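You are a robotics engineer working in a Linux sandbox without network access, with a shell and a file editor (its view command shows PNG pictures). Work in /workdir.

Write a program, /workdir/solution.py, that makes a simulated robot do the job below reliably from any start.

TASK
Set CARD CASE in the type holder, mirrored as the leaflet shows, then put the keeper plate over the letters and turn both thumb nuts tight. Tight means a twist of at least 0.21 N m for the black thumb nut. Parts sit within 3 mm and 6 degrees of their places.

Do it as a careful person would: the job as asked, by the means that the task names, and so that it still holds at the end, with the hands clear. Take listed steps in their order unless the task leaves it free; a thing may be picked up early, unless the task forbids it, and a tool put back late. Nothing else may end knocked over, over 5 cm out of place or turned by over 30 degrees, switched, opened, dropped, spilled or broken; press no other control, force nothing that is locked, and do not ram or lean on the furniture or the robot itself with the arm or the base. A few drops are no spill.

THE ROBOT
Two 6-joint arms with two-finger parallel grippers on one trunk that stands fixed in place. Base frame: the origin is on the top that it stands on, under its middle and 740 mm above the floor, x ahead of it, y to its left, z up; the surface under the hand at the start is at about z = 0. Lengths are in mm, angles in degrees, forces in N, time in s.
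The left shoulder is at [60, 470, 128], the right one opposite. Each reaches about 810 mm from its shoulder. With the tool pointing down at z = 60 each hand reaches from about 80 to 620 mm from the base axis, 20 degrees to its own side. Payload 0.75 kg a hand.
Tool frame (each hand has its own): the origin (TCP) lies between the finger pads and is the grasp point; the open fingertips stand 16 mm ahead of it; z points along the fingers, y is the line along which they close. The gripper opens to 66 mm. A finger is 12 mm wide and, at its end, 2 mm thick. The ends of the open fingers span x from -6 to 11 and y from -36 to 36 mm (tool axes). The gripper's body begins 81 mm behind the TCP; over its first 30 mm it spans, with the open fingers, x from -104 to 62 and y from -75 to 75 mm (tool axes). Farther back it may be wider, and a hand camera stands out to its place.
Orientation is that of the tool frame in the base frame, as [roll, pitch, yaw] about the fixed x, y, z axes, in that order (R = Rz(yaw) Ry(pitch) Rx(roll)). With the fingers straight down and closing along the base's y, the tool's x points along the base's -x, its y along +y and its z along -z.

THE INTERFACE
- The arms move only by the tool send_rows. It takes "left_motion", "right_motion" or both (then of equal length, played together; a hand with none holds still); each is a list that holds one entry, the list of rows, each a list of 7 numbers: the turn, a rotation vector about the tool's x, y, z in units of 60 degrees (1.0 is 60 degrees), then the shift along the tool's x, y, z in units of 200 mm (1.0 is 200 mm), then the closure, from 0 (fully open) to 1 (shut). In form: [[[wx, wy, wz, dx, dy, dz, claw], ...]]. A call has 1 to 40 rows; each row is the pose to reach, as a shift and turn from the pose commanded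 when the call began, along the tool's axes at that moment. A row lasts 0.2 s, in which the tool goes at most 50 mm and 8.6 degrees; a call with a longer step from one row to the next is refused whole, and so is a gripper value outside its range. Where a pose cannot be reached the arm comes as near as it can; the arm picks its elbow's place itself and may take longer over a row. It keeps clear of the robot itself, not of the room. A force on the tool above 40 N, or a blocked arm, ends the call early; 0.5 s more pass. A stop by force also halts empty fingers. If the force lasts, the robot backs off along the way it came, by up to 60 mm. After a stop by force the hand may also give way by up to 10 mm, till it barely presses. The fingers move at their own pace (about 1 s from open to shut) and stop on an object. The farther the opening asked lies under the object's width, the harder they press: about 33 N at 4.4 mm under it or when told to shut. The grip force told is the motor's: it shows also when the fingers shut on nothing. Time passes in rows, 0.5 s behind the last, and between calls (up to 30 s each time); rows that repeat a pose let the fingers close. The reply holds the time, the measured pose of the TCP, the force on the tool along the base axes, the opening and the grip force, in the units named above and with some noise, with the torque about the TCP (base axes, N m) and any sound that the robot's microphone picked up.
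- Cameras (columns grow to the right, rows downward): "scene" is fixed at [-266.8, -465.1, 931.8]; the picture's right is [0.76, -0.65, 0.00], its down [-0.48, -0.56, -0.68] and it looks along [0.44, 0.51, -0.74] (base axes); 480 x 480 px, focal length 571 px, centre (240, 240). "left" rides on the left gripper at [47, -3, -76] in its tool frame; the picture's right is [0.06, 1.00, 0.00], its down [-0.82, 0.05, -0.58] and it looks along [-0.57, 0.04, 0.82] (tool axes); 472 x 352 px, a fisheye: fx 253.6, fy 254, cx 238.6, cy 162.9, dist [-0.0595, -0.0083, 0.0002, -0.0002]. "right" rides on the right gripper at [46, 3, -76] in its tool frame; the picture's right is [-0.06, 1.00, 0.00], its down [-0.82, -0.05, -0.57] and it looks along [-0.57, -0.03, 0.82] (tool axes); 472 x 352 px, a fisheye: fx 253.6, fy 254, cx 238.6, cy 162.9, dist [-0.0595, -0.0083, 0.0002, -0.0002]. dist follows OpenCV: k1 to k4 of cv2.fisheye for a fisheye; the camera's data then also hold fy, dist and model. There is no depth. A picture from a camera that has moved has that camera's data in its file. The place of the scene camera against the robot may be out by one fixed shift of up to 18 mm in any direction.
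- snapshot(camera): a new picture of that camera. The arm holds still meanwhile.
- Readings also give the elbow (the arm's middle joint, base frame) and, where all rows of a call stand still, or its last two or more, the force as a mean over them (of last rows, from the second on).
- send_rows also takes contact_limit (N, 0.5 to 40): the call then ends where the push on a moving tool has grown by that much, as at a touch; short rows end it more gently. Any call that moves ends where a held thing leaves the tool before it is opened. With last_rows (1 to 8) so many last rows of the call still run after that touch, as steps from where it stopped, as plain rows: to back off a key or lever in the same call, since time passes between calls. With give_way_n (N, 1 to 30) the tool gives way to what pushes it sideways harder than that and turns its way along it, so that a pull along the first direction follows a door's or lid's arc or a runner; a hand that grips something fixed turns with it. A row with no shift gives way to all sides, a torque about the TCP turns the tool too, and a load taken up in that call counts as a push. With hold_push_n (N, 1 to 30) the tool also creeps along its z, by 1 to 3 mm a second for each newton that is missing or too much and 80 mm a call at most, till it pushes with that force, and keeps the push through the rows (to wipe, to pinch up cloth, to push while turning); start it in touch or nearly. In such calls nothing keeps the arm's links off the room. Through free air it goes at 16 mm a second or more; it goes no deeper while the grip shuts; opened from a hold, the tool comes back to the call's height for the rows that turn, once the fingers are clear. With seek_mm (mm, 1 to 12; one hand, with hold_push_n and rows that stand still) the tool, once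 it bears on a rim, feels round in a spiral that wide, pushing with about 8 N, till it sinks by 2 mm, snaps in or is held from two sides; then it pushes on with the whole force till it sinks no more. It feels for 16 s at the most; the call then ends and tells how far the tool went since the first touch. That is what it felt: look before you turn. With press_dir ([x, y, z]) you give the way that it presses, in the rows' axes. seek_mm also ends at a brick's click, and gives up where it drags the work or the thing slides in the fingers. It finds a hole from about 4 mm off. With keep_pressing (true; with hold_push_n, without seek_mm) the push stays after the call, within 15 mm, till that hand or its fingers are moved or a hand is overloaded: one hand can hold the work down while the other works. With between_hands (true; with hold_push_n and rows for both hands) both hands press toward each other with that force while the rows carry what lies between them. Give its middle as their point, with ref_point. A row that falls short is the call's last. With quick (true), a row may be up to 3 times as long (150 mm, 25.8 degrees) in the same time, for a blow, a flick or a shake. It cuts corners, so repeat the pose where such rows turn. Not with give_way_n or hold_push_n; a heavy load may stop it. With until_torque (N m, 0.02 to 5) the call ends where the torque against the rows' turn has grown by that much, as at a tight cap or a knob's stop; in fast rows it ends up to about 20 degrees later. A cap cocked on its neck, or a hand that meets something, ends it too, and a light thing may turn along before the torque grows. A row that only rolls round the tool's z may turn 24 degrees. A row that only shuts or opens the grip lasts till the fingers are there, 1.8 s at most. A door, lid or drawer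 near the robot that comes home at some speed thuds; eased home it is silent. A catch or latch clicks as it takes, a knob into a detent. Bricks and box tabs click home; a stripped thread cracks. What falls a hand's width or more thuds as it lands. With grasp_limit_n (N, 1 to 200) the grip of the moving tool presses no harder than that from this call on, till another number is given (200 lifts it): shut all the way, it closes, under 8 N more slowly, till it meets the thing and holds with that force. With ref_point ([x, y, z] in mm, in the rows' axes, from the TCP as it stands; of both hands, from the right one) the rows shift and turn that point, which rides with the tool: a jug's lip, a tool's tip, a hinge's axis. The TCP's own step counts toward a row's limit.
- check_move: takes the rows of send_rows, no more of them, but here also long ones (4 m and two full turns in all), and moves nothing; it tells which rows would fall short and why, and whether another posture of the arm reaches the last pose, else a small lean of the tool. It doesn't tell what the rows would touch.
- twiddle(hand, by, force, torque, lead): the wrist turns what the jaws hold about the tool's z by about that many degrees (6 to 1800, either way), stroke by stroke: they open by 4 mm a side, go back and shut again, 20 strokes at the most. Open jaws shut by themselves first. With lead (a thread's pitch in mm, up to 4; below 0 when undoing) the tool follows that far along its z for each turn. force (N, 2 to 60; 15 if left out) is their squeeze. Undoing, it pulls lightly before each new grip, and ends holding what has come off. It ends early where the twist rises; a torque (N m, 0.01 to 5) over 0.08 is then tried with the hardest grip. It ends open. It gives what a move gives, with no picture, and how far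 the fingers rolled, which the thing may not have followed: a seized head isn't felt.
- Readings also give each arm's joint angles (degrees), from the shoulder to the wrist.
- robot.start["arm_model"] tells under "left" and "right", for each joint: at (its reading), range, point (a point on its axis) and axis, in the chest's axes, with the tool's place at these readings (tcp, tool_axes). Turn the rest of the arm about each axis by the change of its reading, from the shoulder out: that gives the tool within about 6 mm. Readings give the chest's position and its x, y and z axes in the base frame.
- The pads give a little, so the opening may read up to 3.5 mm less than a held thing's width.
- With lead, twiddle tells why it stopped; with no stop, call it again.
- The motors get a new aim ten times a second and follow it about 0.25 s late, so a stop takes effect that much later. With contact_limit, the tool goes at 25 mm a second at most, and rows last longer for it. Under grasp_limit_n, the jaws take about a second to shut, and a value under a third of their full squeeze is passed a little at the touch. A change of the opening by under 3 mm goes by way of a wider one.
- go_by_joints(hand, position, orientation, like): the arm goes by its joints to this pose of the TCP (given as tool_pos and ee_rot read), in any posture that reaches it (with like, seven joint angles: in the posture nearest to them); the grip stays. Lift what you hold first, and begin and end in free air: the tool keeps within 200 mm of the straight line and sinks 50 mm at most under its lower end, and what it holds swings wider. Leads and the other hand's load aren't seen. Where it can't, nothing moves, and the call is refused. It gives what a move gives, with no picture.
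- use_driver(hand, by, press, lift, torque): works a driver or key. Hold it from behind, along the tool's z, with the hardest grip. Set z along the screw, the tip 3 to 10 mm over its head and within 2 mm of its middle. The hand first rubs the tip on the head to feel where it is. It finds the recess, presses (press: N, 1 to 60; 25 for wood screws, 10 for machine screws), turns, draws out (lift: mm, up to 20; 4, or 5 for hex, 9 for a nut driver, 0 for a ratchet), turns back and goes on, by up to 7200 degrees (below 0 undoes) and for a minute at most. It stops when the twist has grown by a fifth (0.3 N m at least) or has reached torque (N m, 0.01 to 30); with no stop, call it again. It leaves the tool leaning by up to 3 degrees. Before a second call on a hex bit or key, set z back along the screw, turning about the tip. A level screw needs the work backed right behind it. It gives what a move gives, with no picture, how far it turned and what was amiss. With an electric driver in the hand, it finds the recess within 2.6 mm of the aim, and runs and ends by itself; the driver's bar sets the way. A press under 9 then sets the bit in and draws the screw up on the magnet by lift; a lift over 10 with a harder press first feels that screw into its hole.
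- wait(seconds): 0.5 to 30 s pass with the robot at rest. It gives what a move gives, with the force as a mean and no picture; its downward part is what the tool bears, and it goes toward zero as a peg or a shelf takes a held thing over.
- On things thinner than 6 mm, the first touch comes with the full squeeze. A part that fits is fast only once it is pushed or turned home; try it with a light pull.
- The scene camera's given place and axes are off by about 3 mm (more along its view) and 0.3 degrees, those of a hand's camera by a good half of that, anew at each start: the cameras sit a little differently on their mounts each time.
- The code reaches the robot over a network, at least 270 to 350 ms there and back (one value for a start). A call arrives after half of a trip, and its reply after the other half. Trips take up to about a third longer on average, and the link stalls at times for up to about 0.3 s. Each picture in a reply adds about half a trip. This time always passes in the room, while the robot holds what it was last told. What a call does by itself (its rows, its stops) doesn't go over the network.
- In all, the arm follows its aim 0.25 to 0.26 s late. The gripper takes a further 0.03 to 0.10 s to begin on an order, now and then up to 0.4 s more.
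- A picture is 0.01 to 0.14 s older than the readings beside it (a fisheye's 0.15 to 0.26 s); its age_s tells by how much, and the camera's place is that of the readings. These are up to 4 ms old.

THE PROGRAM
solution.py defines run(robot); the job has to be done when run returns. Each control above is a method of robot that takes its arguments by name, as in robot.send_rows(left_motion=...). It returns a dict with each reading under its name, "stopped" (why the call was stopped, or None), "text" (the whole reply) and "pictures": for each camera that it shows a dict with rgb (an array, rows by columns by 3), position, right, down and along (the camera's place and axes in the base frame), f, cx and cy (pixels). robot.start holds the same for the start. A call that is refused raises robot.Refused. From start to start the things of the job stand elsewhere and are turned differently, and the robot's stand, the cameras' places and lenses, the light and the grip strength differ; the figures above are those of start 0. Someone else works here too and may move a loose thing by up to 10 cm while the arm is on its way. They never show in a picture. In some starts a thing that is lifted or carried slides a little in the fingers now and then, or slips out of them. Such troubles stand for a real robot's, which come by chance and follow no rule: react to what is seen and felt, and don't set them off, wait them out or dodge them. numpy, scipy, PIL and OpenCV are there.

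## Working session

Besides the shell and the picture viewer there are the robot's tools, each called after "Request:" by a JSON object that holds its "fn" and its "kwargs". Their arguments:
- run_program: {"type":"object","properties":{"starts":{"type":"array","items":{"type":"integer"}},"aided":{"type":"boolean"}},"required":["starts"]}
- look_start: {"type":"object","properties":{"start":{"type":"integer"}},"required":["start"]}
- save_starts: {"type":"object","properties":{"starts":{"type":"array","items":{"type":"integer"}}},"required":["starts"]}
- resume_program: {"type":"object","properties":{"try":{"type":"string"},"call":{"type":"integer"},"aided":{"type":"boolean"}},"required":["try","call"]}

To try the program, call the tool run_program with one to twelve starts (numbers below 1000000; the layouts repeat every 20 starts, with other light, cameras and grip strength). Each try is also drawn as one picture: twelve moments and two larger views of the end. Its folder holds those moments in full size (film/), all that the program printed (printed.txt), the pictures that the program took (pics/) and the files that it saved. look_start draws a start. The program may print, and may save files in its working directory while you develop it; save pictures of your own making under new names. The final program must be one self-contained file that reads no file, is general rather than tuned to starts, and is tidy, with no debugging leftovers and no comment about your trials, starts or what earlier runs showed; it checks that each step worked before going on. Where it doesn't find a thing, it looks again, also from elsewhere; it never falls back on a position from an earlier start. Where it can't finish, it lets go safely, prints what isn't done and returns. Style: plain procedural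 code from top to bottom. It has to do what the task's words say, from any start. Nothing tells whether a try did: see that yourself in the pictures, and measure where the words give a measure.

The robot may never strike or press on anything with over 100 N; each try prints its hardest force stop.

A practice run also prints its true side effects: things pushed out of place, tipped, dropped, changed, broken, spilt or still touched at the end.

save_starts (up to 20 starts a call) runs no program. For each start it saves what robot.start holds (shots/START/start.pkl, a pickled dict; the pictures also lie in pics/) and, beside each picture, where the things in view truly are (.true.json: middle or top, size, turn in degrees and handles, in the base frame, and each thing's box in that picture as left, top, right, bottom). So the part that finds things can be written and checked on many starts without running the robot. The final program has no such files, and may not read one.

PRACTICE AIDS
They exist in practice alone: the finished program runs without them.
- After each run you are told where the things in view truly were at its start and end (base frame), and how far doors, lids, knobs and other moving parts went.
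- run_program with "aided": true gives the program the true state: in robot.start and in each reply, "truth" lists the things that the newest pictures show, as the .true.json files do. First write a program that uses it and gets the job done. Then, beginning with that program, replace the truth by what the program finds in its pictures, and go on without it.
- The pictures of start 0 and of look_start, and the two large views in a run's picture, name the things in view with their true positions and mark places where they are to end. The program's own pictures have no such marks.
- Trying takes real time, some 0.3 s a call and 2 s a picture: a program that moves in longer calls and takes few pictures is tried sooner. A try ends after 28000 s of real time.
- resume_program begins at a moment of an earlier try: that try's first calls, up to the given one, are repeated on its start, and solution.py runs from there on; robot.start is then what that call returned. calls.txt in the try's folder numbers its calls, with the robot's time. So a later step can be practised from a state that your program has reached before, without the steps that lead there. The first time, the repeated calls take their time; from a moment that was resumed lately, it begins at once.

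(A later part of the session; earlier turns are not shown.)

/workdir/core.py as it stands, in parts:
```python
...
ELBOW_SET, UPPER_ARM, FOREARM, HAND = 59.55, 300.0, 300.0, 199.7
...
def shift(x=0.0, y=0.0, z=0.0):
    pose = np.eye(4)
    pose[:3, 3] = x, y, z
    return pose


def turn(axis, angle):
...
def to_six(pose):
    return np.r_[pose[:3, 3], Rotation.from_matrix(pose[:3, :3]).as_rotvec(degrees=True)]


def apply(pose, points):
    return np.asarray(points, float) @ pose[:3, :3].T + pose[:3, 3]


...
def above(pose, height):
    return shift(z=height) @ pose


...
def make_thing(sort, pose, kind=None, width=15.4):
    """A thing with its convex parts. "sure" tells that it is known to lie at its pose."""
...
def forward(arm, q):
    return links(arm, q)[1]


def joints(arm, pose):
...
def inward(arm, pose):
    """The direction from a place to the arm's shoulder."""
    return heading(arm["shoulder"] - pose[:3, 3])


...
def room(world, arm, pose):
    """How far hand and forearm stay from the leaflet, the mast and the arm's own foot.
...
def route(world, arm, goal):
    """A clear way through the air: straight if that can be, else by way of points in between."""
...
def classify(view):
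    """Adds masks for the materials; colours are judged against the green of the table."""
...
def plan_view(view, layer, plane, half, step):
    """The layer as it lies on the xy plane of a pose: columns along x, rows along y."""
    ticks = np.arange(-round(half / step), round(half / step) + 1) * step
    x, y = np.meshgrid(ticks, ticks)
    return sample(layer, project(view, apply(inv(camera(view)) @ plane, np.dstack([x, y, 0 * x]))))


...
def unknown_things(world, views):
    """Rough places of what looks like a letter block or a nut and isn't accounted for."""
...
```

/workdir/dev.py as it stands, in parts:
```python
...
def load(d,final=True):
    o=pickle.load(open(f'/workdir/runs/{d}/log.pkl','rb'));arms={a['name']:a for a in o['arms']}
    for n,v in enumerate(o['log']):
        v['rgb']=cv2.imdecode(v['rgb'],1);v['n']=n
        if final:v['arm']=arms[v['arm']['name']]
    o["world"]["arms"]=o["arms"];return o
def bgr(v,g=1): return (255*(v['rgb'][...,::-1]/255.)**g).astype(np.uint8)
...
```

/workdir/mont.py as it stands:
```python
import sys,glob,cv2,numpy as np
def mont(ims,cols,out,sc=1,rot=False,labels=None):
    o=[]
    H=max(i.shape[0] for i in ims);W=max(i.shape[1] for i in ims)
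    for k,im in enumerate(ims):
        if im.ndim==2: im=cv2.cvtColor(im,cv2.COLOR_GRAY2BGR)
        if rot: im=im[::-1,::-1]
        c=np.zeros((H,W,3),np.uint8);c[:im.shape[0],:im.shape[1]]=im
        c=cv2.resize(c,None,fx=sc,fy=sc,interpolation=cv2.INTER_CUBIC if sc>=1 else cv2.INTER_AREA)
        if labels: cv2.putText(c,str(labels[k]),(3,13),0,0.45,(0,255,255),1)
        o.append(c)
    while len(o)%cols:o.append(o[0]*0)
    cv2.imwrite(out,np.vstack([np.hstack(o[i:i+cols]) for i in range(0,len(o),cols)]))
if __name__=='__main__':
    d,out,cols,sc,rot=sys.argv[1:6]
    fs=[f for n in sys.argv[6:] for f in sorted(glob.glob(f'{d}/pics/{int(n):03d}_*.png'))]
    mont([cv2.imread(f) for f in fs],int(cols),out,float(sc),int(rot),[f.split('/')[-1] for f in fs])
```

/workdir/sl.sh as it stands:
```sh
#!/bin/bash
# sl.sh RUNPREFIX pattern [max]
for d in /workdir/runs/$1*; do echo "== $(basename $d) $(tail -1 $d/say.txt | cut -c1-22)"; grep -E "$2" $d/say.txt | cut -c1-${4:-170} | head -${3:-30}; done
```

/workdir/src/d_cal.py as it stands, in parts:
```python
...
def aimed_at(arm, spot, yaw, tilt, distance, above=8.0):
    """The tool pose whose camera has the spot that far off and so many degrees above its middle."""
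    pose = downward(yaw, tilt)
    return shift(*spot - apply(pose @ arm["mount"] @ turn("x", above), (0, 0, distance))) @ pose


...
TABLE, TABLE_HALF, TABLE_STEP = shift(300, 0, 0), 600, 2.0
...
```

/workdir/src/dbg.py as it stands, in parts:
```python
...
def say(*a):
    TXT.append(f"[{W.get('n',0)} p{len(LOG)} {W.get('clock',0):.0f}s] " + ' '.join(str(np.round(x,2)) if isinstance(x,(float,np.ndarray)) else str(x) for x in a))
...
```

```bash
cd /workdir && cp -r src src_v2 && ./sl.sh 018 "SETBACK|STOP|raise|twists" 14 170
```

```text
== 018_start0 [721 p117 1379s] nut 0
[320 p60 590s] SETBACK the fingers missed the letter
[432 p85 815s] send_rows STOP stopped in row 9 (right hand): the held thing left the tool; the commanded pose is now the measured one []
[432 p85 815s] SETBACK the right arm was stopped on its way
[600 p112 1167s] send_rows STOP stopped in row 6 (left hand): the torque grew by the amount asked; the commanded pose is now the measured one []
[616 p112 1188s]   twists [0.   0.24 0.19 0.38 0.42 0.51]
[698 p116 1349s] send_rows STOP stopped in row 9 (left hand): the torque grew by the amount asked; the commanded pose is now the measured one []
[714 p116 1369s]   twists [0.   0.24 0.39 0.4  0.44 0.5 ]
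== 018_start1 [729 p116 1401s] nut 1
[167 p44 300s] send_rows STOP stopped in row 1 (left hand): the held thing left the tool; the commanded pose is now the measured one []
[167 p44 300s] SETBACK the left arm was stopped on its way
[225 p64 429s] SETBACK no letter R is to be seen
[603 p111 1187s] send_rows STOP stopped in row 10 (left hand): the torque grew by the amount asked; the commanded pose is now the measured one []
[625 p111 1213s]   twists [0.   0.42 0.43 0.35 0.3  0.32 0.24 0.19 0.25 0.38 0.44 0.53]
[705 p115 1370s] send_rows STOP stopped in row 6 (right hand): the torque grew by the amount asked; the commanded pose is now the measured one []
[721 p115 1391s]   twists [0.   0.1  0.12 0.31 0.4  0.46]
== 018_start10 [651 p77 1267s] nut 0.
[517 p72 1038s] send_rows STOP stopped in row 7 (left hand): the torque grew by the amount asked; the commanded pose is now the measured one []
[538 p72 1065s]   twists [0.   0.36 0.31 0.25 0.25 0.16 0.16 0.24 0.39 0.4  0.51]
[626 p76 1234s] send_rows STOP stopped in row 6 (left hand): the torque grew by the amount asked; the commanded pose is now the measured one []
[643 p76 1256s]   twists [0.   0.35 0.42 0.37 0.4  0.32 0.48]
== 018_start11 [768 p101 1417s] nut 1
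[135 p40 255s] SETBACK the fingers missed the letter
[617 p96 1165s] send_rows STOP stopped in row 3 (left hand): the torque grew by the amount asked; the commanded pose is now the measured one []
[634 p96 1188s]   twists [0.   0.19 0.26 0.32 0.39 0.43 0.51]
[744 p100 1386s] send_rows STOP stopped in row 3 (right hand): the torque grew by the amount asked; the commanded pose is now the measured one []
[760 p100 1406s]   twists [0.   0.17 0.31 0.42 0.42 0.47]
== 018_start12 [866 p104 1667s] nut 1
[133 p40 269s] SETBACK the fingers missed the letter
[621 p99 1262s] send_rows STOP stopped in row 3 (left hand): the torque grew by the amount asked; the commanded pose is now the measured one []
[645 p99 1294s]   twists [0.   0.11 0.26 0.31 0.36 0.4  0.36 0.35 0.36 0.3  0.28 0.25 0.19 0.12]
[656 p99 1311s] send_rows STOP stopped in row 2 (left hand): the torque grew by the amount asked; the commanded pose is now the measured one []
[680 p99 1343s]   twists [0.   0.28 0.21 0.21 0.25 0.25 0.35 0.34 0.35 0.35 0.27 0.3  0.29 0.38]
[688 p99 1356s] send_rows STOP stopped in row 2 (left hand): the torque grew by the amount asked; the commanded pose is now the measured one []
[704 p99 1378s]   twists [0.   0.29 0.18 0.15 0.26 0.37 0.44]
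[776 p103 1541s] send_rows STOP stopped in row 6 (right hand): the torque grew by the amount asked; the commanded pose is now the measured one []
[800 p103 1572s]   twists [0.   0.23 0.23 0.24 0.25 0.31 0.37 0.37 0.35 0.42 0.39 0.37 0.33 0.26]
[808 p103 1586s] send_rows STOP stopped in row 3 (right hand): the torque grew by the amount asked; the commanded pose is now the measured one []
[832 p103 1618s]   twists [0.   0.31 0.38 0.28 0.25 0.24 0.27 0.32 0.32 0.41 0.38 0.38 0.3  0.32]
[841 p103 1633s] send_rows STOP stopped in row 2 (right hand): the torque grew by the amount asked; the commanded pose is now the measured one []
[858 p103 1656s]   twists [0.   0.3  0.3  0.26 0.25 0.24 0.18 0.28 0.4  0.41 0.42]
== 018_start2 [738 p104 1441s] nut 1
[72 p25 147s] send_rows STOP stopped in row 13 (right hand): the force on the tool passed its limit at 40 N (the readings are from after the stop); the commanded pose is 
[72 p25 147s] SETBACK the right arm was stopped on its way
[619 p99 1219s] send_rows STOP stopped in row 7 (left hand): the torque grew by the amount asked; the commanded pose is now the measured one []
[637 p99 1242s]   twists [0.   0.36 0.29 0.22 0.22 0.12 0.24 0.46]
[716 p103 1412s] send_rows STOP stopped in row 9 (right hand): the torque grew by the amount asked; the commanded pose is now the measured one []
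[730 p103 1430s]   twists [0.   0.41 0.38 0.53]
== 018_start3 [941 p168 1829s] SETBA
[266 p55 506s] SETBACK the letter is not where it was
[582 p96 1134s] send_rows STOP stopped in row 7 (left hand): the torque grew by the amount asked; the commanded pose is now the measured one []
[596 p96 1152s]   twists [0.   0.3  0.43 0.48]
[633 p100 1213s] SETBACK the nut is not on the stud
[687 p114 1316s] SETBACK the nut is not on the stud
[770 p132 1487s] SETBACK the nut is not on the stud
[852 p150 1655s] SETBACK the nut is not on the stud
[941 p168 1829s] SETBACK the nut is not on the stud
== 018_start4 [728 p105 1417s] nut 0
[549 p87 1087s] send_rows STOP stopped in row 5 (left hand): the torque grew by the amount asked; the commanded pose is now the measured one []
[567 p87 1110s]   twists [0.   0.14 0.1  0.33 0.38 0.39 0.42 0.46]
[575 p88 1121s] SETBACK no nut is to be seen
[700 p104 1381s] send_rows STOP stopped in row 8 (right hand): the torque grew by the amount asked; the commanded pose is now the measured one []
[720 p104 1406s]   twists [0.   0.33 0.25 0.28 0.21 0.11 0.26 0.4  0.41 0.53]
== 018_start5 [673 p87 1331s] nut 0.
[558 p82 1116s] send_rows STOP stopped in row 6 (left hand): the torque grew by the amount asked; the commanded pose is now the measured one []
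[570 p82 1132s]   twists [0.   0.46]
[651 p86 1301s] send_rows STOP stopped in row 6 (right hand): the torque grew by the amount asked; the commanded pose is now the measured one []
[665 p86 1320s]   twists [0.   0.35 0.4  0.5 ]
== 018_start7 [709 p105 1365s] nut 0
[298 p59 572s] SETBACK the letter is not where it was
[585 p100 1150s] send_rows STOP stopped in row 7 (left hand): the torque grew by the amount asked; the commanded pose is now the measured one []
[602 p100 1170s]   twists [0.   0.19 0.17 0.27 0.42 0.42 0.51]
[690 p104 1342s] send_rows STOP stopped in row 8 (right hand): the torque grew by the amount asked; the commanded pose is now the measured one []
[703 p104 1357s]   twists [0.   0.3  0.23 0.2  0.26 0.41 0.46]
== 018_start8 [634 p94 1247s] nut 0.
[235 p53 467s] SETBACK the letter is not where it was
[510 p89 1020s] send_rows STOP stopped in row 5 (left hand): the torque grew by the amount asked; the commanded pose is now the measured one []
[520 p89 1033s]   twists [0.   0.37 0.41 0.53]
[608 p93 1213s] send_rows STOP stopped in row 10 (right hand): the torque grew by the amount asked; the commanded pose is now the measured one []
[626 p93 1236s]   twists [0.   0.37 0.31 0.24 0.26 0.37 0.44 0.46]
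== 018_start9 [697 p105 1314s] nut 1
[190 p47 354s] send_rows STOP stopped in row 15 (right hand): the held thing left the tool; the commanded pose is now the measured one []
[190 p47 354s] SETBACK the right arm was stopped on its way
[259 p67 504s] raise right [ 277.28 -327.74    2.39] 14.03
[574 p100 1098s] send_rows STOP stopped in row 8 (left hand): the torque grew by the amount asked; the commanded pose is now the measured one []
[583 p100 1109s]   twists [0.   0.17 0.2  0.33 0.42 0.49]
[668 p104 1278s] send_rows STOP stopped in row 7 (right hand): the torque grew by the amount asked; the commanded pose is now the measured one []
[689 p104 1304s]   twists [0.   0.28 0.25 0.32 0.27 0.2  0.2  0.13 0.26 0.41 0.46]
```

```bash
cd /workdir && grep -n -B14 -A4 -m1 "not on the stud" runs/018_start3/say.txt | cut -c1-150; grep -B2 "not on the stud" runs/018_start3/say.txt | cut -c1-150 | tail -12
```

```text
171-[574 p96 1114s] hold [-0.05 -0.4   0.45] 26.5 16.5
172-[575 p96 1120s] stroke -150.0 150.0 2095.57 True 0.11 0.36
173-[581 p96 1131s] hold [-0.15  0.08 -0.69] 26.5 17.4
174-[582 p96 1134s] send_rows STOP stopped in row 7 (left hand): the torque grew by the amount asked; the commanded pose is now the measured one []
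175-[582 p96 1134s] stroke -150.0 150.0 2198.19 False 0.24 2.37
176-[593 p96 1149s] hold [ 0.56 -0.3   1.1 ] 26.5 20.0
177-[596 p96 1152s]   twists [0.   0.3  0.43 0.48]
178-[604 p97 1163s] nut 1.0 [-0.32  0.01  0.12]
179-[608 p98 1174s] read nut 0.64 0.95 [ 117.01 -268.88]
180-[612 p98 1182s] pick right nut width 26.9 27.6 tilt 0.0 [ 0.  -0.  22.3]
181-[614 p99 1185s] in hand nut 0.72 [-1.97 -0.31  2.01] 0.0 [-1.27 -0.31 24.54] 26.9
182-[618 p100 1192s] in hand nut 0.48 [ 0.11 -0.07  0.16] 0.0 [-1.16 -0.37 24.7 ] 26.9
183-[624 p100 1201s] work in [0 0] [-0.09  3.09  9.49]
184-[633 p100 1213s] hold [-0.54  1.94 -0.41] 17.3 0.0
185:[633 p100 1213s] SETBACK the nut is not on the stud
186-[661 p111 1278s] read nut 0.45 0.87 [269.1  -49.86]
187-[661 p111 1278s]    examined True TRUE black thumb nut [269.0, -50.0, 8.0] 73.0 180
188-[661 p111 1278s] [('P', 317, -224, 0, 0), ('N', 407, 238, 0, 0), ('nut', 269, -50, 0, 0)]
189-[664 p112 1282s] read nut 0.41 0.74 [267.96 -51.69]
--
[760 p132 1474s] work in [0 0] [ 0.04 -0.34  3.88]
[770 p132 1487s] hold [-0.52  0.54 -0.55] 17.2 0.2
[770 p132 1487s] SETBACK the nut is not on the stud
--
[845 p150 1645s] work in [0 0] [ 0.58 -1.56  6.48]
[852 p150 1655s] hold [ 1.79  0.56 -0.12] 17.4 0.1
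[852 p150 1655s] SETBACK the nut is not on the stud
--
[929 p168 1813s] work in [0 0] [-1.11 -0.03  5.64]
[941 p168 1829s] hold [-0.72  0.14 -0.85] 17.5 0.1
[941 p168 1829s] SETBACK the nut is not on the stud
```

```bash
cd /workdir && head -16 runs/018_start2/say.txt | cut -c1-220; sed -n 66,76p runs/018_start2/calls.txt | cut -c1-200; cat > q1.py <<'EOF'
from dev import *
o=load('018_start2');L=o['log'];w=o['world']
print(to_six(w['leaflet']))
for v in L[21:27]:
    p=forward(v['arm'],v['read']+v['arm']['offsets']);print(v['n'],v['arm']['name'],p[:3,3],v['read'],v['by'][-3:])
mont([bgr(v,.7) for v in L[22:28]],3,'v/a.png',0.8,True,list(range(22,28)))
EOF
python3 q1.py
```

```text
[70 p25 137s] locate plate 0.85 [-2.62 -1.56 -2.11 -0.66  0.88 -2.12]
[70 p25 137s]    examined True TRUE blue keeper plate [314.0, -382.0, 18.0] 10.0 0
[72 p25 147s] send_rows STOP stopped in row 13 (right hand): the force on the tool passed its limit at 40 N (the readings are from after the stop); the commanded pose is now the measured one []
[72 p25 147s] SETBACK the right arm was stopped on its way
[98 p36 195s] plate laid 0.0 [ 0.  0. -0. -0.  0.  0.]
[104 p38 203s] seated? D 0.36 7.0 -1.5
[104 p38 203s] seated? R 0.6 -11.0 -1.5
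[104 p38 203s] seated? A 0.43 -12.5 -3.0
[104 p38 203s] seated? C 0.33 8.0 -8.5
[104 p38 203s] seated? E 0.48 10.5 6.0
[104 p38 203s] seated? S 0.31 1.0 2.5
[104 p38 203s] seated? A 0.37 -12.5 3.0
[104 p38 203s] seated? C 0.39 7.5 -6.5
[107 p39 221s] read None [(0.94, 'D'), (0.78, 'C')] [ 126.68 -320.72   30.  ]
[110 p40 224s] read None [(0.97, 'P'), (0.75, 'A')] [ 161.46 -277.55  -85.  ]
[113 p41 227s] read nut 0.7 0.92 [ 207.38 -256.36]
66 127.6 s send_rows
67 128.0 s snapshot
68 133.0 s check_move
69 137.3 s send_rows
70 137.6 s snapshot
71 143.7 s check_move
72 147.1 s send_rows
73 151.3 s send_rows
74 155.5 s send_rows
75 155.9 s snapshot
76 158.8 s send_rows
[393.62 -44.76   0.     0.     0.     2.  ]
21 right [170.66 -55.62  99.32] [73.96 30.63 72.14  3.02 96.32 -1.41] ['run', 'get_ready', 'study_holder']
22 right [152.31 -59.35 105.72] [72.81 19.3  87.54 10.39 78.99 45.08] ['run', 'get_ready', 'study_holder']
23 right [159.33 -45.99 117.44] [69.09 17.61 88.52 18.16 74.61 79.39] ['run', 'get_ready', 'study_holder']
24 right [ 301.93 -384.6   149.79] [ 18.07  -3.94 111.77   3.27  91.27  -1.75] ['examine', '<genexpr>', 'peer']
25 left [116.53 310.49 316.64] [-71.91 -26.4   98.76   3.07 116.99  -0.19] ['run', 'look_again', 'survey']
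26 left [ 90.55 142.18 311.96] [-85.7    3.65  69.95   2.72 115.88   0.89] ['run', 'look_again', 'survey']
```

View /workdir/runs/018_start2/film.png

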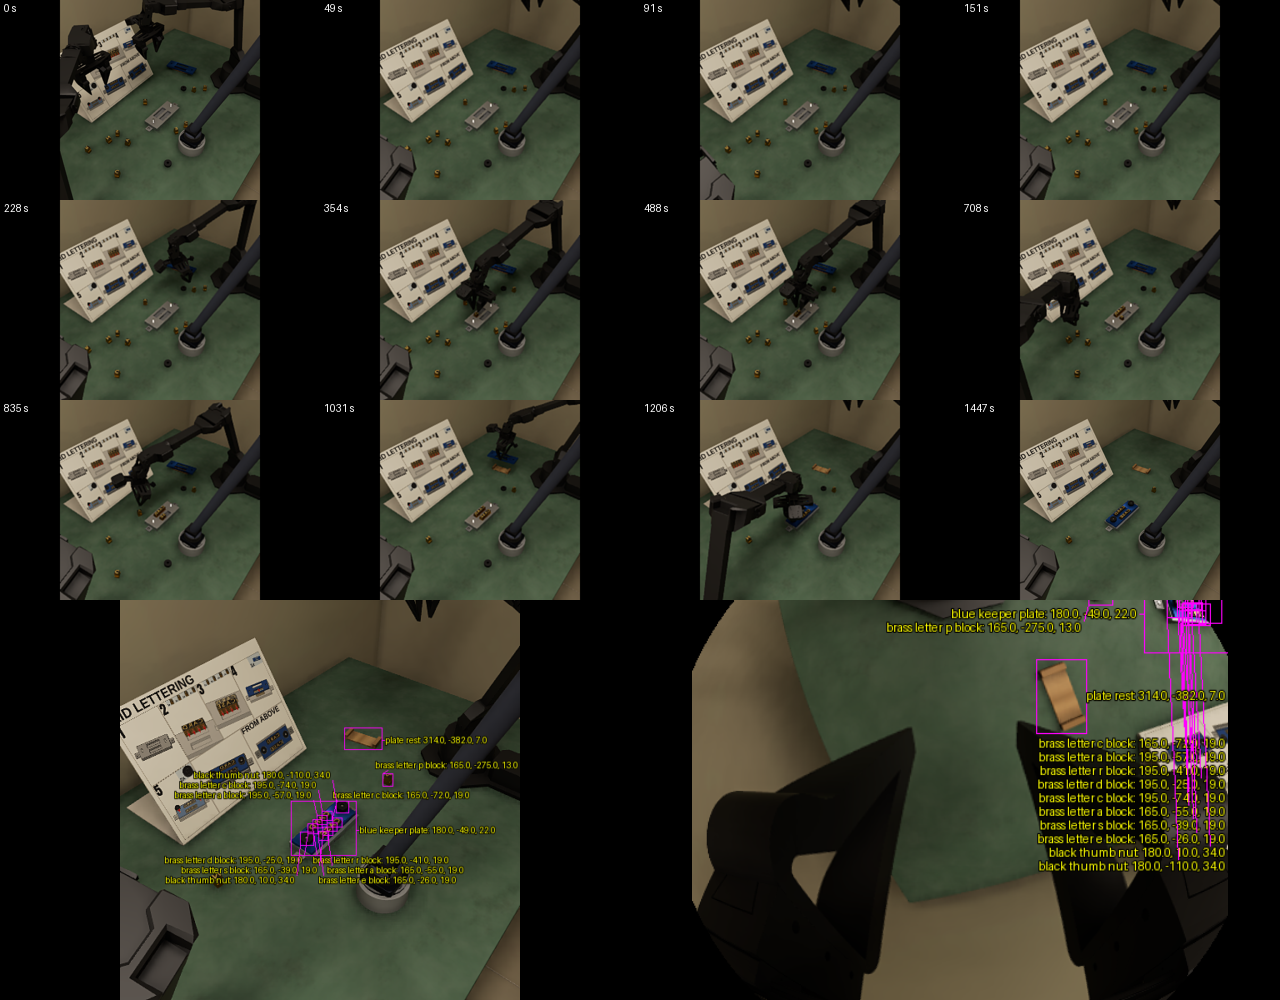

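```bash
cd /workdir && cat > q1.py <<'EOF'
from dev import *
o=load('018_start2');L=o['log'];w=o['world'];arm=w['arms'][1]
for s in w['seats']: s['sure']=False
w['loose']=[make_thing('plate',shift(311,-384,12)@turn('z',100))]
views=[classify(v) for v in L[:10]]
U=sorted(unknown_things(w,views),key=lambda t:t['pose'][1,3]);print([(t['sort'],t['pose'][:3,3].round().tolist()) for t in U])
arm['read']=L[24]['read'];t=U[0];spot=apply(t['pose'],(0,0,t['middle']))
pose=aimed_at(arm,spot,inward(arm,shift(*spot)),20,165)
P=route(w,arm,pose)
for p in P: print(p[:3,3],joints(arm,p),round(room(w,arm,p)),norm((p[:3,3]-HAND*p[:3,2]-arm['shoulder'])[:2]).round(),norm((p[:3,3]-arm['shoulder'])[:2]).round())
EOF
python3 q1.py; ls runs/018_start2 runs/018_start2/film
```

```text
[('nut', [632.0, -560.0, 2.0]), ('letter', [128.0, -326.0, -1.0]), ('letter', [162.0, -280.0, -1.0]), ('nut', [208.0, -256.0, 2.0]), ('letter', [68.0, -74.0, -1.0]), ('letter', [286.0, -66.0, -1.0]), ('letter', [80.0, -22.0, -1.0]), ('nut', [14.0, 118.0, 2.0]), ('letter', [252.0, 140.0, -1.0]), ('letter', [190.0, 146.0, -1.0]), ('letter', [254.0, 184.0, -1.0]), ('letter', [278.0, 262.0, -1.0]), ('letter', [124.0, 264.0, -1.0])]
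[ 312.51 -390.17  147.69] [ 17.36  -2.19 110.56   0.24  91.51  -0.29] 69 333.0 265.0
[ 325.8  -397.16  145.06] [ 15.38  -0.09 108.6   -0.07  91.38  -1.13] 71 344.0 276.0
[ 341.45 -405.4   141.96] [ 13.2    2.45 106.1   -0.39  91.34  -1.97] 82 357.0 289.0
[ 359.12 -414.7   138.45] [ 10.92   5.4  103.03  -0.68  91.46  -2.73] 85 372.0 304.0
[ 378.49 -424.9   134.62] [ 8.64  8.73 99.35 -0.93 91.81 -3.37] 82 390.0 322.0
[ 399.2  -435.8   130.51] [ 6.41 12.41 95.04 -1.12 92.44 -3.86] 95 409.0 341.0
[ 420.93 -447.24  126.21] [ 4.29 16.4  90.06 -1.24 93.42 -4.17] 110 430.0 362.0
[ 443.33 -459.03  121.77] [ 2.32 20.7  84.39 -1.31 94.8  -4.3 ] 125 451.0 383.0
[ 466.08 -471.01  117.26] [ 0.5  25.29 77.97 -1.31 96.64 -4.26] 140 474.0 406.0
[ 488.82 -482.98  112.75] [-1.16 30.21 70.71 -1.26 98.99 -4.07] 155 497.0 429.0
[ 511.22 -494.77  108.31] [ -2.64  35.53  62.42  -1.16 101.97  -3.74] 169 520.0 452.0
[ 532.95 -506.21  104.01] [ -3.96  41.45  52.71  -1.02 105.78  -3.31] 182 542.0 474.0
[ 553.66 -517.11   99.9 ] [ -5.12  48.48  40.5   -0.87 110.97  -2.79] 191 564.0 496.0
[ 573.03 -527.31   96.07] [ -6.13  60.52  17.95  -0.73 121.49  -2.28] -100 584.0 516.0
[ 590.7  -536.61   92.56] [ -6.99  64.61  11.23  -0.52 124.15  -1.6 ] -100 603.0 535.0
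[ 606.35 -544.85   89.46] [ -7.71  65.24  11.23  -0.29 123.52  -0.9 ] -100 620.0 551.0
[ 619.64 -551.84   86.83] [ -8.29  65.76  11.23  -0.09 123.01  -0.28] -100 634.0 566.0
[ 630.22 -557.41   84.73] [ -8.74  66.16  11.23   0.08 122.61   0.23] -100 645.0 577.0
runs/018_start2:
calls.txt
film
film.png
log.pkl
pics
printed.txt
say.txt
solution.py

runs/018_start2/film:
00_0s.png
01_49s.png
02_91s.png
03_151s.png
04_228s.png
05_354s.png
06_488s.png
07_708s.png
08_835s.png
09_1031s.png
10_1206s.png
11_1447s.png
```

```bash
cd /workdir && cat > q2.py <<'EOF'
from dev import *
ims=[];lab=[]
for s in (0,1,2,3,4,5,7,8,9,10,11,12):
    o=load(f'018_start{s}');L=o['log'];w=o['world']
    for x in w['seats']: x['sure']=False
    w['loose']=[make_thing('plate',above(w['fixed'][1]['pose'],14))]
    views=[classify(v) for v in L[:10]]
    acc=sum(plan_view(v,np.dstack([v['rgb']*v['clear'][...,None],v['clear']]),TABLE,600,2.) for v in views)
    im=np.uint8(255*(acc[...,2::-1]/np.maximum(acc[...,3:],.5)/255)**.7).copy()
    U=unknown_things(w,views)
    for t in U: cv2.circle(im,(int((t['pose'][0,3]+300)/2),int((t['pose'][1,3]+600)/2)),12,(0,0,255) if t['sort']=='nut' else (0,255,255),2)
    print(s,sum(t['sort']=='letter' for t in U),[t['pose'][:3,3].round().tolist() for t in U if t['sort']=='nut'])
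    ims.append(im[:,100:560]);lab.append(s)
mont(ims,6,'v/a.png',.55,labels=lab)
EOF
python3 q2.py
```

```text
0 10 [[262.0, -48.0, 2.0], [330.0, 252.0, 2.0]]
1 10 [[290.0, 426.0, 2.0], [408.0, -248.0, 2.0]]
2 10 [[14.0, 118.0, 2.0], [208.0, -256.0, 2.0], [632.0, -560.0, 2.0]]
3 10 [[116.0, -268.0, 2.0], [508.0, 230.0, 2.0]]
4 10 [[264.0, -48.0, 2.0], [444.0, 6.0, 2.0]]
5 10 [[204.0, 122.0, 2.0], [150.0, -56.0, 2.0]]
7 10 [[172.0, -104.0, 2.0], [332.0, 78.0, 2.0]]
8 10 [[362.0, -34.0, 2.0], [380.0, -156.0, 2.0]]
9 10 [[118.0, -98.0, 2.0], [250.0, 344.0, 2.0]]
10 10 [[438.0, 220.0, 2.0], [490.0, 112.0, 2.0]]
11 10 [[182.0, 328.0, 2.0], [164.0, -242.0, 2.0], [6.0, 564.0, 2.0]]
12 10 [[74.0, 34.0, 2.0], [184.0, -134.0, 2.0]]
```

View /workdir/v/a.png

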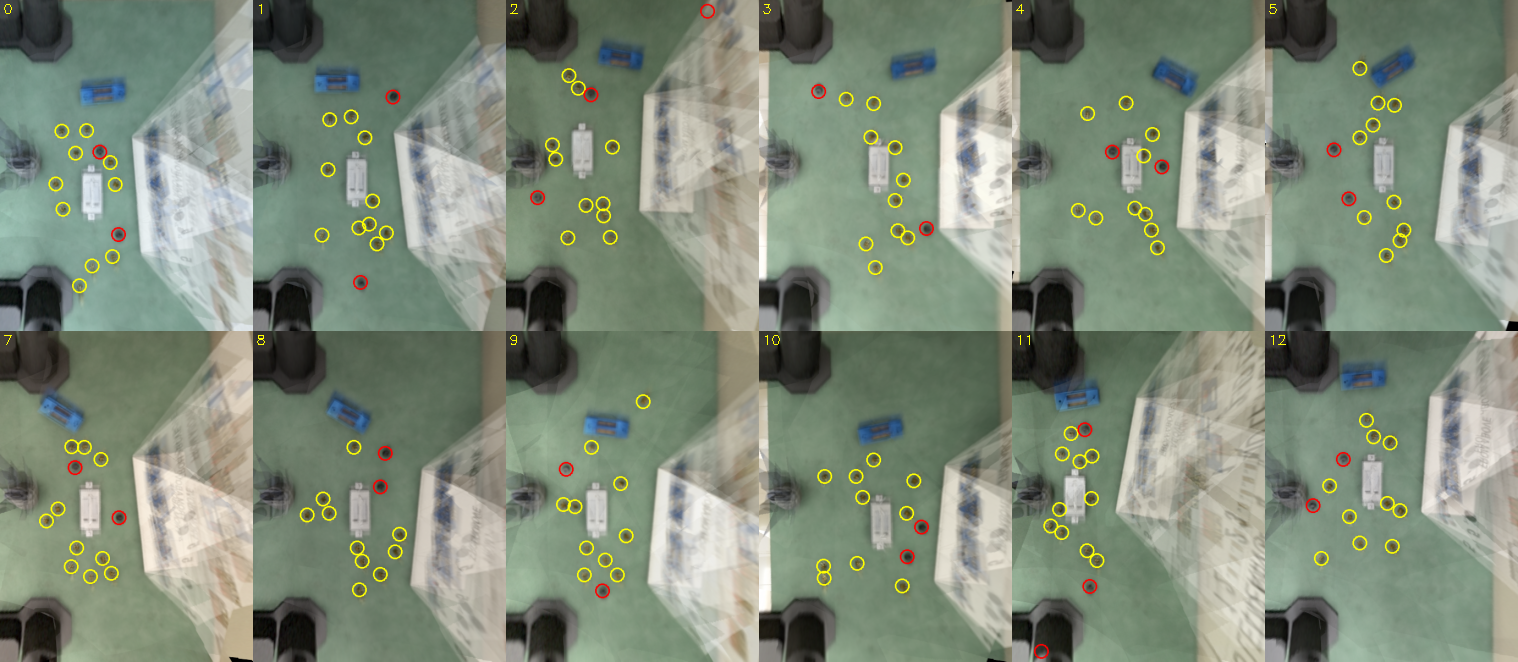

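```bash
cd /workdir && grep -E "nut" runs/018_start4/say.txt | cut -c1-250 | head -12; for s in 0 11 12; do echo; grep -B2 "fingers missed" runs/018_start$s/say.txt | cut -c1-150;  grep -A22 "fingers missed" runs/018_start$s/say.txt | grep "read None"| cut -c1-150; done; echo; grep -A34 -B3 -m1 "SETBACK" runs/018_start1/say.txt | grep -v "seated?" | cut -c1-190; cat > q3.py <<'EOF'
from dev import *
o=load('018_start3');L=o['log']
print([(v['n'],v['by'][-2:]) for v in L[98:116]])
mont([bgr(v,.6)[10:210,140:340] for v in (L[98],L[99],L[110],L[111],L[112],L[113])],6,'v/a.png',1.25,False,[98,99,110,111,112,113])
EOF
python3 q3.py
```

```text
[82 p29 159s] read nut 0.64 0.89 [262.21 -48.1 ]
[82 p29 159s]    examined True TRUE black thumb nut [264.0, -49.0, 8.0] -88.0 0
[89 p31 175s] read nut 0.0 0.16 [429.  -9.]
[92 p32 179s] read nut 0.0 -0.15 [429.  -9.]
[101 p35 194s] shape nut [481.42  30.45  50.22] lean 55.4 [ 0.71 -0.41  0.57] 13.4 -0.2 [0.01 0.   0.  ] [(np.float32(1.47), 133)]
[101 p35 194s]    examined False TRUE black thumb nut [481.0, 74.0, 8.0] 101.0 0
[119 p41 226s] [('plate', 481, -308, 11, 0), ('P', 313, -225, 0, 0), ('D', 173, -183, 0, 0), ('C', 411, -113, 0, 0), ('nut', 262, -48, 0, 0), ('A', 376, -35, 0, 0), ('E', 346, 156, 0, 0), ('C', 140, 165, 0, 0), ('R', 384, 177, 0, 0), ('A', 205, 191, 
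[476 p85 939s] read nut 0.72 0.91 [262.21 -47.94]
[482 p85 949s] pick left nut width 26.2 27.6 tilt 0.0 [-0.  -0.  22.3]
[484 p86 952s] in hand nut 0.58 [-2.39  0.01  1.53] 0.0 [-0.91  0.01 23.05] 26.2
[488 p87 957s] in hand nut 0.53 [ 0.92 -0.08 -0.94] 0.0 [ 0.01 -0.07 22.1 ] 26.2
[575 p88 1121s] nut 1.0 [-0.13 -0.27  0.02]

[316 p60 583s] read S [(0.94, 'S'), (0.67, 'P')] [177.96 -45.73 -73.36]
[320 p60 590s] pick left S width 0.0 15.0 tilt 10.0 [ 0.01 -0.   32.68]
[320 p60 590s] SETBACK the fingers missed the letter
[361 p75 686s] read None [(0.9, 'S'), (0.71, 'P')] [167.35   4.81 -75.  ]

[130 p40 246s] read D [(0.95, 'D'), (0.76, 'C')] [ 215.79  -42.81 -120.08]
[135 p40 255s] pick right D width 0.0 15.0 tilt 10.0 [-0.71  0.   32.68]
[135 p40 255s] SETBACK the fingers missed the letter
[174 p55 337s] read None [(0.94, 'D'), (0.79, 'C')] [ 262.88  -92.47 -120.  ]

[128 p40 260s] read D [(0.95, 'D'), (0.78, 'C')] [ 200.09    0.26 -120.  ]
[133 p40 269s] pick right D width 0.0 15.0 tilt 10.0 [-0.71  0.   32.68]
[133 p40 269s] SETBACK the fingers missed the letter
[172 p55 351s] read None [(0.94, 'D'), (0.77, 'C')] [ 169.7   -56.05 -120.  ]

[156 p44 284s] read R [(0.96, 'R'), (0.76, 'P')] [287.49 227.78 -84.12]
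[164 p44 296s] pick left R width 13.9 15.0 tilt 10.0 [ 0.66 -0.   32.68]
[167 p44 300s] send_rows STOP stopped in row 1 (left hand): the held thing left the tool; the commanded pose is now the measured one []
[167 p44 300s] SETBACK the left arm was stopped on its way
[195 p55 352s] plate laid 0.0 [ 0.  0. -0.  0. -0. -0.]
[205 p58 379s] read nut 0.66 0.93 [ 406.34 -247.46]
[205 p58 379s]    examined True TRUE black thumb nut [416.0, -247.0, 8.0] 104.0 0
[209 p59 389s] read None [(0.67, 'P'), (0.64, 'R')] [ 288.47  256.15 -135.  ]
[212 p60 395s] read None [(0.68, 'P'), (0.64, 'R')] [ 290.63  232.76 -170.  ]
[222 p63 417s] shape letter [313.94 248.    49.45] lean 41.75 [0.41 0.53 0.75] 13.4 -0.73 [0. 0. 0.] [(np.float32(1.048), 143)]
[222 p63 417s]    examined False TRUE brass letter n block [360.0, 285.0, 13.0] -94.0 0
[225 p64 429s] read nut 1.0 0.87 [293.91 423.65]
[225 p64 429s]    examined True TRUE black thumb nut [301.0, 424.0, 8.0] -161.0 0
[225 p64 429s] [('plate', 203, -297, 14, 0), ('P', 256, -175, 0, 0), ('C', 179, -164, 0, 0), ('D', 307, -100, 0, 0), ('A', 172, 17, 0, 0), ('E', 384, 244, 0, 0), ('S', 151, 255, 0, 0), ('N',
[225 p64 429s] SETBACK no letter R is to be seen
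[252 p75 478s] plate laid 0.0 [ 0.  0. -0.  0.  0.  0.]
[262 p78 505s] read nut 0.56 0.94 [ 406.67 -247.27]
[262 p78 505s]    examined True TRUE black thumb nut [416.0, -247.0, 8.0] 104.0 0
[(98, ['start_nut', 'check_load']), (99, ['start_nut', 'check_load']), (100, ['look_again', 'survey']), (101, ['look_again', 'survey']), (102, ['look_again', 'survey']), (103, ['look_again', 'survey']), (104, ['look_again', 'survey']), (105, ['look_again', 'survey']), (106, ['look_again', 'survey']), (107, ['look_again', 'survey']), (108, ['look_again', 'survey']), (109, ['look_again', 'survey']), (110, ['<genexpr>', 'peer']), (111, ['fetch', 'pick']), (112, ['start_nut', 'check_load']), (113, ['start_nut', 'check_load']), (114, ['look_again', 'survey']), (115, ['look_again', 'survey'])]
```

View /workdir/v/a.png

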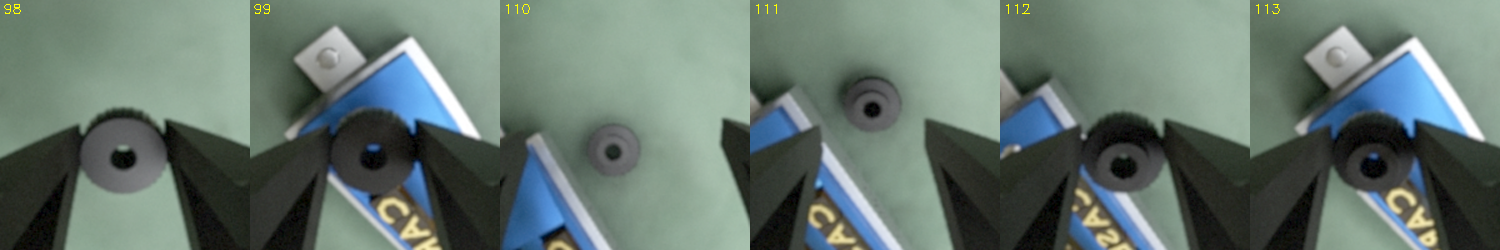

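```bash
cd /workdir && cat > q4.py <<'EOF'
import re,glob,sys
for d in sorted(glob.glob('runs/%s*'%sys.argv[1])):
    out='';on=False
    for l in open(d+'/say.txt'):
        t=l.split('] ',1)[-1].strip()
        if t.startswith('pick') and ' nut ' in t: on=True;cur=d[9:]+' '+t.split()[1][0]+' w'+t.split()[4];first=True;inh=''
        if not on: continue
        if t.startswith('in hand'): inh=re.findall(r'\[.*?\]',t)[-1]
        if t.startswith('work in'): cur+=' '+inh+' W'+re.sub(r'\s+',' ',re.findall(r'\[.*?\]',t)[-1]);inh=''
        if t.startswith('pull'): cur+=' pull '+t.split()[1]
        if t.startswith('stroke') and 'False' in t: print(re.sub(r'\s+',' ',cur),'T',t.split()[1:4]);on=False
        if t.startswith('SETBACK'): print(re.sub(r'\s+',' ',cur),t);on=False
EOF
python3 q4.py 018
```

```text
start0 l w25.8 [-0.34 0.2 21.61] W[-0.72 0.48 7.93] pull 0.5 T ['-150.0', '150.0', '2180.22']
start0 l w26.2 [ 1.05 0.14 21.53] W[ 0.44 -0.09 8.1 ] pull 0.11 T ['-150.0', '150.0', '2255.76']
start1 l w26.7 [-0.65 -0.08 22.23] W[ 0.62 -0.05 7.58] pull 2.07 T ['-150.0', '150.0', '2255.34']
start1 r w26.4 [ 0.73 -0.04 27.92] W[-0.06 -0.2 7.17] pull 3.31 T ['-150.0', '150.0', '2182.57']
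start10 l w26.6 [ 0.44 0.07 22.15] W[ 1.96 -1.41 11.22] W[ 0.15 -0.3 8.62] pull 1.89 T ['-150.0', '150.0', '2192.84']
start10 l w26.6 [ 0.78 0.08 22.16] W[ 0.01 -0.19 7.68] pull 3.07 T ['-150.0', '150.0', '2187.9']
start11 l w26.1 [ 0.53 -0.14 21.44] W[ 0.55 -0.11 7.98] pull 1.42 T ['-150.0', '30.0', '2177.95']
start11 r w26.2 [-0.99 -0.13 22.85] W[1.14 0.18 7.11] pull 1.29 T ['-30.0', '150.0', '2197.18']
start12 l w26.9 [-0.12 0.21 22.1 ] W[-0.65 0.11 7.67] pull 0.09 T ['-150.0', '150.0', '2438.59']
start12 r w26.3 [ 0.81 -0.14 22.02] W[-0.93 -0.62 8. ] pull 1.58 T ['-150.0', '150.0', '2185.85']
start2 l w26.4 [ 0.39 0.08 22.81] W[ 0.32 -0.18 7.39] pull 1.82 T ['-150.0', '150.0', '2222.26']
start2 r w26.4 [-1.43 -0.05 23.55] W[0.2 0.19 6.87] pull 2.64 T ['-150.0', '150.0', '2258.86']
start3 l w26.4 [ 3.83 0.22 18.49] W[ 1.73 -1.27 13. ] W[-0.27 0.66 8.53] pull 1.02 T ['-150.0', '150.0', '2198.19']
start3 r w26.9 [-1.16 -0.37 24.7 ] W[-0.09 3.09 9.49] SETBACK the nut is not on the stud
start3 r w26.3 [-3.77 -0.46 28.26] W[-0.63 -0.5 5.41] SETBACK the nut is not on the stud
start3 r w26.3 [-2.96 -0.24 28.55] W[ 0.04 -0.34 3.88] SETBACK the nut is not on the stud
start3 r w26.2 [-4.29 -0.11 27.58] W[ 0.58 -1.56 6.48] SETBACK the nut is not on the stud
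start3 r w26.2 [-3.99 -0.48 28.62] W[-1.11 -0.03 5.64] SETBACK the nut is not on the stud
start4 l w26.2 [ 0.01 -0.07 22.1 ] W[0.39 0.43 7.35] pull 0.49 T ['-150.0', '150.0', '2173.43']
start4 r w26.8 [ 2.95 -0.13 22.33] W[ 0.02 -0.33 8.01] pull 2.61 T ['-150.0', '150.0', '2242.39']
start5 l w26.8 [ 1.27 0.1 21.85] W[-0.37 0.34 8.27] pull 1.33 T ['-150.0', '150.0', '2190.73']
start5 r w26.8 [-0.84 -0.06 22.52] W[0.46 0.32 6.91] pull 3.3 T ['-150.0', '150.0', '2188.55']
start7 l w26.3 [ 0.83 -0. 21.61] W[-0.06 0.25 7.62] pull 1.32 T ['-150.0', '150.0', '2214.28']
start7 r w26.3 [-1.09 -0.46 22.71] W[ 0.93 1.95 12.1 ] W[-0.16 -0.37 7.59] pull 0.23 T ['-150.0', '150.0', '2239.46']
start8 l w26.8 [-0.59 0.06 22.19] W[-1.56 -2.08 11.77] W[-0.65 -0.98 11.77] W[-2.03 -0.16 11.96] W[0.59 0.13 7.32] pull 1.48 T ['-150.0', '150.0', '2183.91']
start8 r w26.3 [ 1.13 0.04 20.74] W[ 0.33 -0.11 8.08] pull 0.77 T ['-150.0', '150.0', '2252.64']
start9 l w26.9 [-1. 0.23 24.09] W[ 1.01 -0.65 6.52] pull 2.52 T ['-150.0', '150.0', '2229.34']
start9 r w26.9 [-1.44 -0.23 23.49] W[0.36 0.7 5.74] pull 1.01 T ['-150.0', '150.0', '2199.89']
```

```bash
cd /workdir && cat > q5.py <<'EOF'
import re,glob,sys,numpy as np
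np.set_printoptions(suppress=True,linewidth=200,precision=2)
R={}
for d in sorted(glob.glob('runs/%s*'%sys.argv[1])):
    fresh=False;row=[]
    for l in open(d+'/say.txt'):
        t=l.split('] ',1)[-1].strip()
        if t.startswith('pick'): fresh=t.split()[1][0]
        if t.startswith('in hand') and fresh:
            b=re.findall(r'\[(.*?)\]',t);x=np.array(b[0].split(),float);le=float(t.split(']')[1].split()[0])
            R.setdefault(t.split()[2],[]).append([*x,le,float(t.split()[3])]);row.append(f"{fresh}{t.split()[2][0]}{x[0]:+.0f}{x[2]:+.0f}");fresh=False
    print(d[9:],' '.join(row))
for k,r in R.items():
    r=np.array(r);print(k,len(r),r.mean(0),r.std(0),r.min(0),r.max(0))
EOF
python3 q5.py 018; grep -h "work in\|plate down\|plate laid" runs/018*/say.txt | grep -v "laid 0.0" | grep -B4 "plate laid" | cut -d']' -f2- | cut -c1-70 | tr '\n' ' ' | tr -s ' ' | sed 's/plate //g; s/work in/W/g' | fold -w 4000 | head -1
```

```text
start0 ll-1+5 ll-1+2 ll-2+5 ll-1+2 rl-2+5 ll-2+1 ll-2+3 ll-1+3 ll-0-1 ll-1+1 ll-3+4 rp-1-0 rp+0-0 ln-0+1 ln+1+0
start1 ll-2+3 ll-1+1 ll-1+1 rl-2+4 ll-2+3 rl-2+3 ll-0+3 ll-1+2 ll-2+3 ll-2+4 rp+1-0 ln-2+2 rn-2+4
start10 ll-1+4 ll-1+0 ll-1+2 ll-1+2 ll-1+2 ll-1+2 rl-3+2 ll-2+2 ll-1+2 ll-2+4 rp+0-0 ln-1+1 ln+0+0
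start11 ll-1+2 rl-2+4 ll-1+2 rl-4+4 rl-1+3 rl-1+4 ll-3+3 rl-1+5 rl-2+4 ll-1+3 rl-2+4 rl-2+4 rp+1+2 rp+0+0 ln+0-0 rn+0+1
start12 ll-1+2 rl-2+4 rl-2+2 rl-2+3 rl-2+3 ll-1+2 rl-3+3 ll-1+2 rl-2+4 ll-1+2 rl-2+3 rl-2+3 rp+0-1 rn-0+0 ln-0+1 rn-1+0
start2 rl+5+4 ll-2+3 rl-2+4 rl-1+4 rl-0+1 rl-3+4 rl-2+3 rl-2+3 ll-2+3 rl-2+5 ll-2+2 rl-3+4 ll-2+4 rl-2+3 rp+1+2 ln-1+2 rn-1+2
start3 ll-2+1 ll-1+0 rl-1+3 ll-1+2 ll-1+2 rl-2+4 ll-2+5 rl-2+3 ll-1+2 ll-0+1 ll-2+3 rp+0-0 ln+1-2 rn-2+2 rn-2+6 rn-4+8 rn-3+8 rn-4+7
start4 ll-2+3 ll-1+3 ll-1+2 ll-1+2 ll-1+2 rl-1+3 ll-2+3 rl-2+4 ll-2+3 rl-2+3 ll-1+1 ll-2+3 ll-1+3 ll-2+4 rp-1-1 ln-2+2 ln-1+1 rn-0+0
start5 rl-2+3 ll-1+4 rl-2+3 rl-1+3 rl-2+3 rl-2+5 ll-2+3 rl-2+2 ll-1+3 rl-4+3 rl-3+3 ll-1+3 rl-1+5 rp-0-0 ln-1+0 rn-0+0
start7 ll-1+4 ll-1+4 ll-1+3 ll-2+1 ll-1+3 rl-2+3 ll-2+3 rl-1+4 rl-2+2 ll-2+1 ll-2+3 ll-1+2 ll-1+4 rp+0-1 ln-0+1 rn-0+1
start8 ll-2+3 ll-1+1 ll-1+1 ll-2+2 ll-2+3 ll-1+1 ll-1+2 ll-2+3 rp+1-1 rn+1+0 ln-1+1 rn-0+0
start9 ll-2+4 ll-1+2 ll-0+3 rl-2+8 ll-1+2 rl-3+5 ll-2+3 ll-1+1 ll-2+4 ll-0+4 ll-2+3 rp+0+0 ln-1+3 rn-1+1
letter 139 [-1.52 -0.01  2.87  2.76  0.79] [0.88 0.2  1.2  1.36 0.07] [-3.75 -0.47 -1.02  0.05  0.55] [4.87 0.33 7.64 6.36 0.95]
plate 14 [ 0.28 -0.02 -0.08  0.72  0.68] [0.5  0.13 0.99 0.32 0.07] [-0.54 -0.28 -1.33  0.28  0.58] [1.19 0.17 2.3  1.38 0.89]
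nut 31 [-0.93 -0.03  1.77  0.    0.58] [1.2  0.16 2.31 0.   0.08] [-3.88 -0.38 -1.54  0.    0.36] [0.84 0.22 7.77 0.   0.73]
 W [0 0] [-0.1 -0.26 12.62] down [ 0.71 0.06 10.94] down [0.12 1.12 5.35] down [0.02 0.77 0.04] laid 0.59 [-0.67 0.8 -0.19 0.03 -1.16 -0.2 ] -- W [-0.57 -1.39] [-1.43 -0.87 18.4 ] down [-1.73 -0.21 10.11] down [-1.7 0.29 7.67] down [-1.78 0.19 1.87] laid 0.72 [ 0.34 0.75 -0.35 0.37 -0.84 0.16] -- down [-2.36 -0.55 3.23] down [-2.55 -0.51 3.51] down [-2.54 -0.26 3.32] down [-2.45 -0.44 3.36] laid 0.7 [ 0.58 1.42 -0.76 0.34 -0.04 -0.16] -- W [0 0] [ 0.01 -0.19 7.68] W [0 0] [ 0.68 -0.31 14.19] down [-0.1 -1.24 8.08] down [0.09 0.27 0.69] laid 0.72 [-0.64 1.27 -1.05 0.85 0.44 -0.16] -- down [ 0.94 -0.19 14.15] down [ 0.84 -0.18 10.75] down [ 0.96 -0.2 10.37] down [-0.13 2.15 0.78] laid 0.57 [ 0.28 0.54 -0.67 0.4 -0.14 -0.31] -- W [0 0] [-0.93 -0.62 8. ] W [0 0] [-0.22 -0.27 12.6 ] down [ 0.08 -0.58 6.92] down [0.56 0.76 1.71] laid 0.74 [ 0.71 1.65 -1.8 0.98 0.18 -0.2 ] -- W [0 0] [0.2 0.19 6.87] W [0 0] [ 0.37 0.68 14.37] down [-0.12 -0.52 7.55] down [-0.32 0.67 -0.74] laid 0.66 [-0.51 1.9 -2.4 1.02 0.83 -0.1 ] -- W [0 0] [ 0.11 -1.07 19.48] W [0 0] [-0.23 0.92 12.78] down [-0.47 -0.58 7.08] down [-0.44 0.11 -0.13] laid 0.71 [-0.77 0.27 -1.53 0.83 0.33 -0.09] -- W [0 0] [ 0.02 -0.33 8.01] W [0 0] [-0.05 0.75 14.08] down [ 0.18 -0.73 7.04] down [0.37 0.6 0.2 ] laid 0.72 [-0.03 1.4 -1.31 0.92 0.35 -0.26] -- W [0 0] [-0.4 -0.19 14.61] down [-0.19 0.43 9.98] down [-0.28 0.42 4.36] down [-0.56 -0.17 0.76] laid 0.74 [ 0.08 -0.08 -0.55 0.08 -0.8 -0.38] -- W [0 0] [ 0.86 3.65 21.37] W [0 0] [-0.83 0.6 11.35] down [-1.53 0.4 4.49] down [-1.09 0.42 1.09] laid 0.73 [-0.57 1.26 -0.69 0.68 0.24 -0.01] -- W [0 0] [ 0.33 -0.11 8.08] W [0 0] [-0.13 0.91 13.52] down [-0.04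 0.67 7.91] down [-0.06 1.12 0.32] laid 0.66 [ 0.26 0.38 -1.48 0.5 0.25 -0.52] 
```

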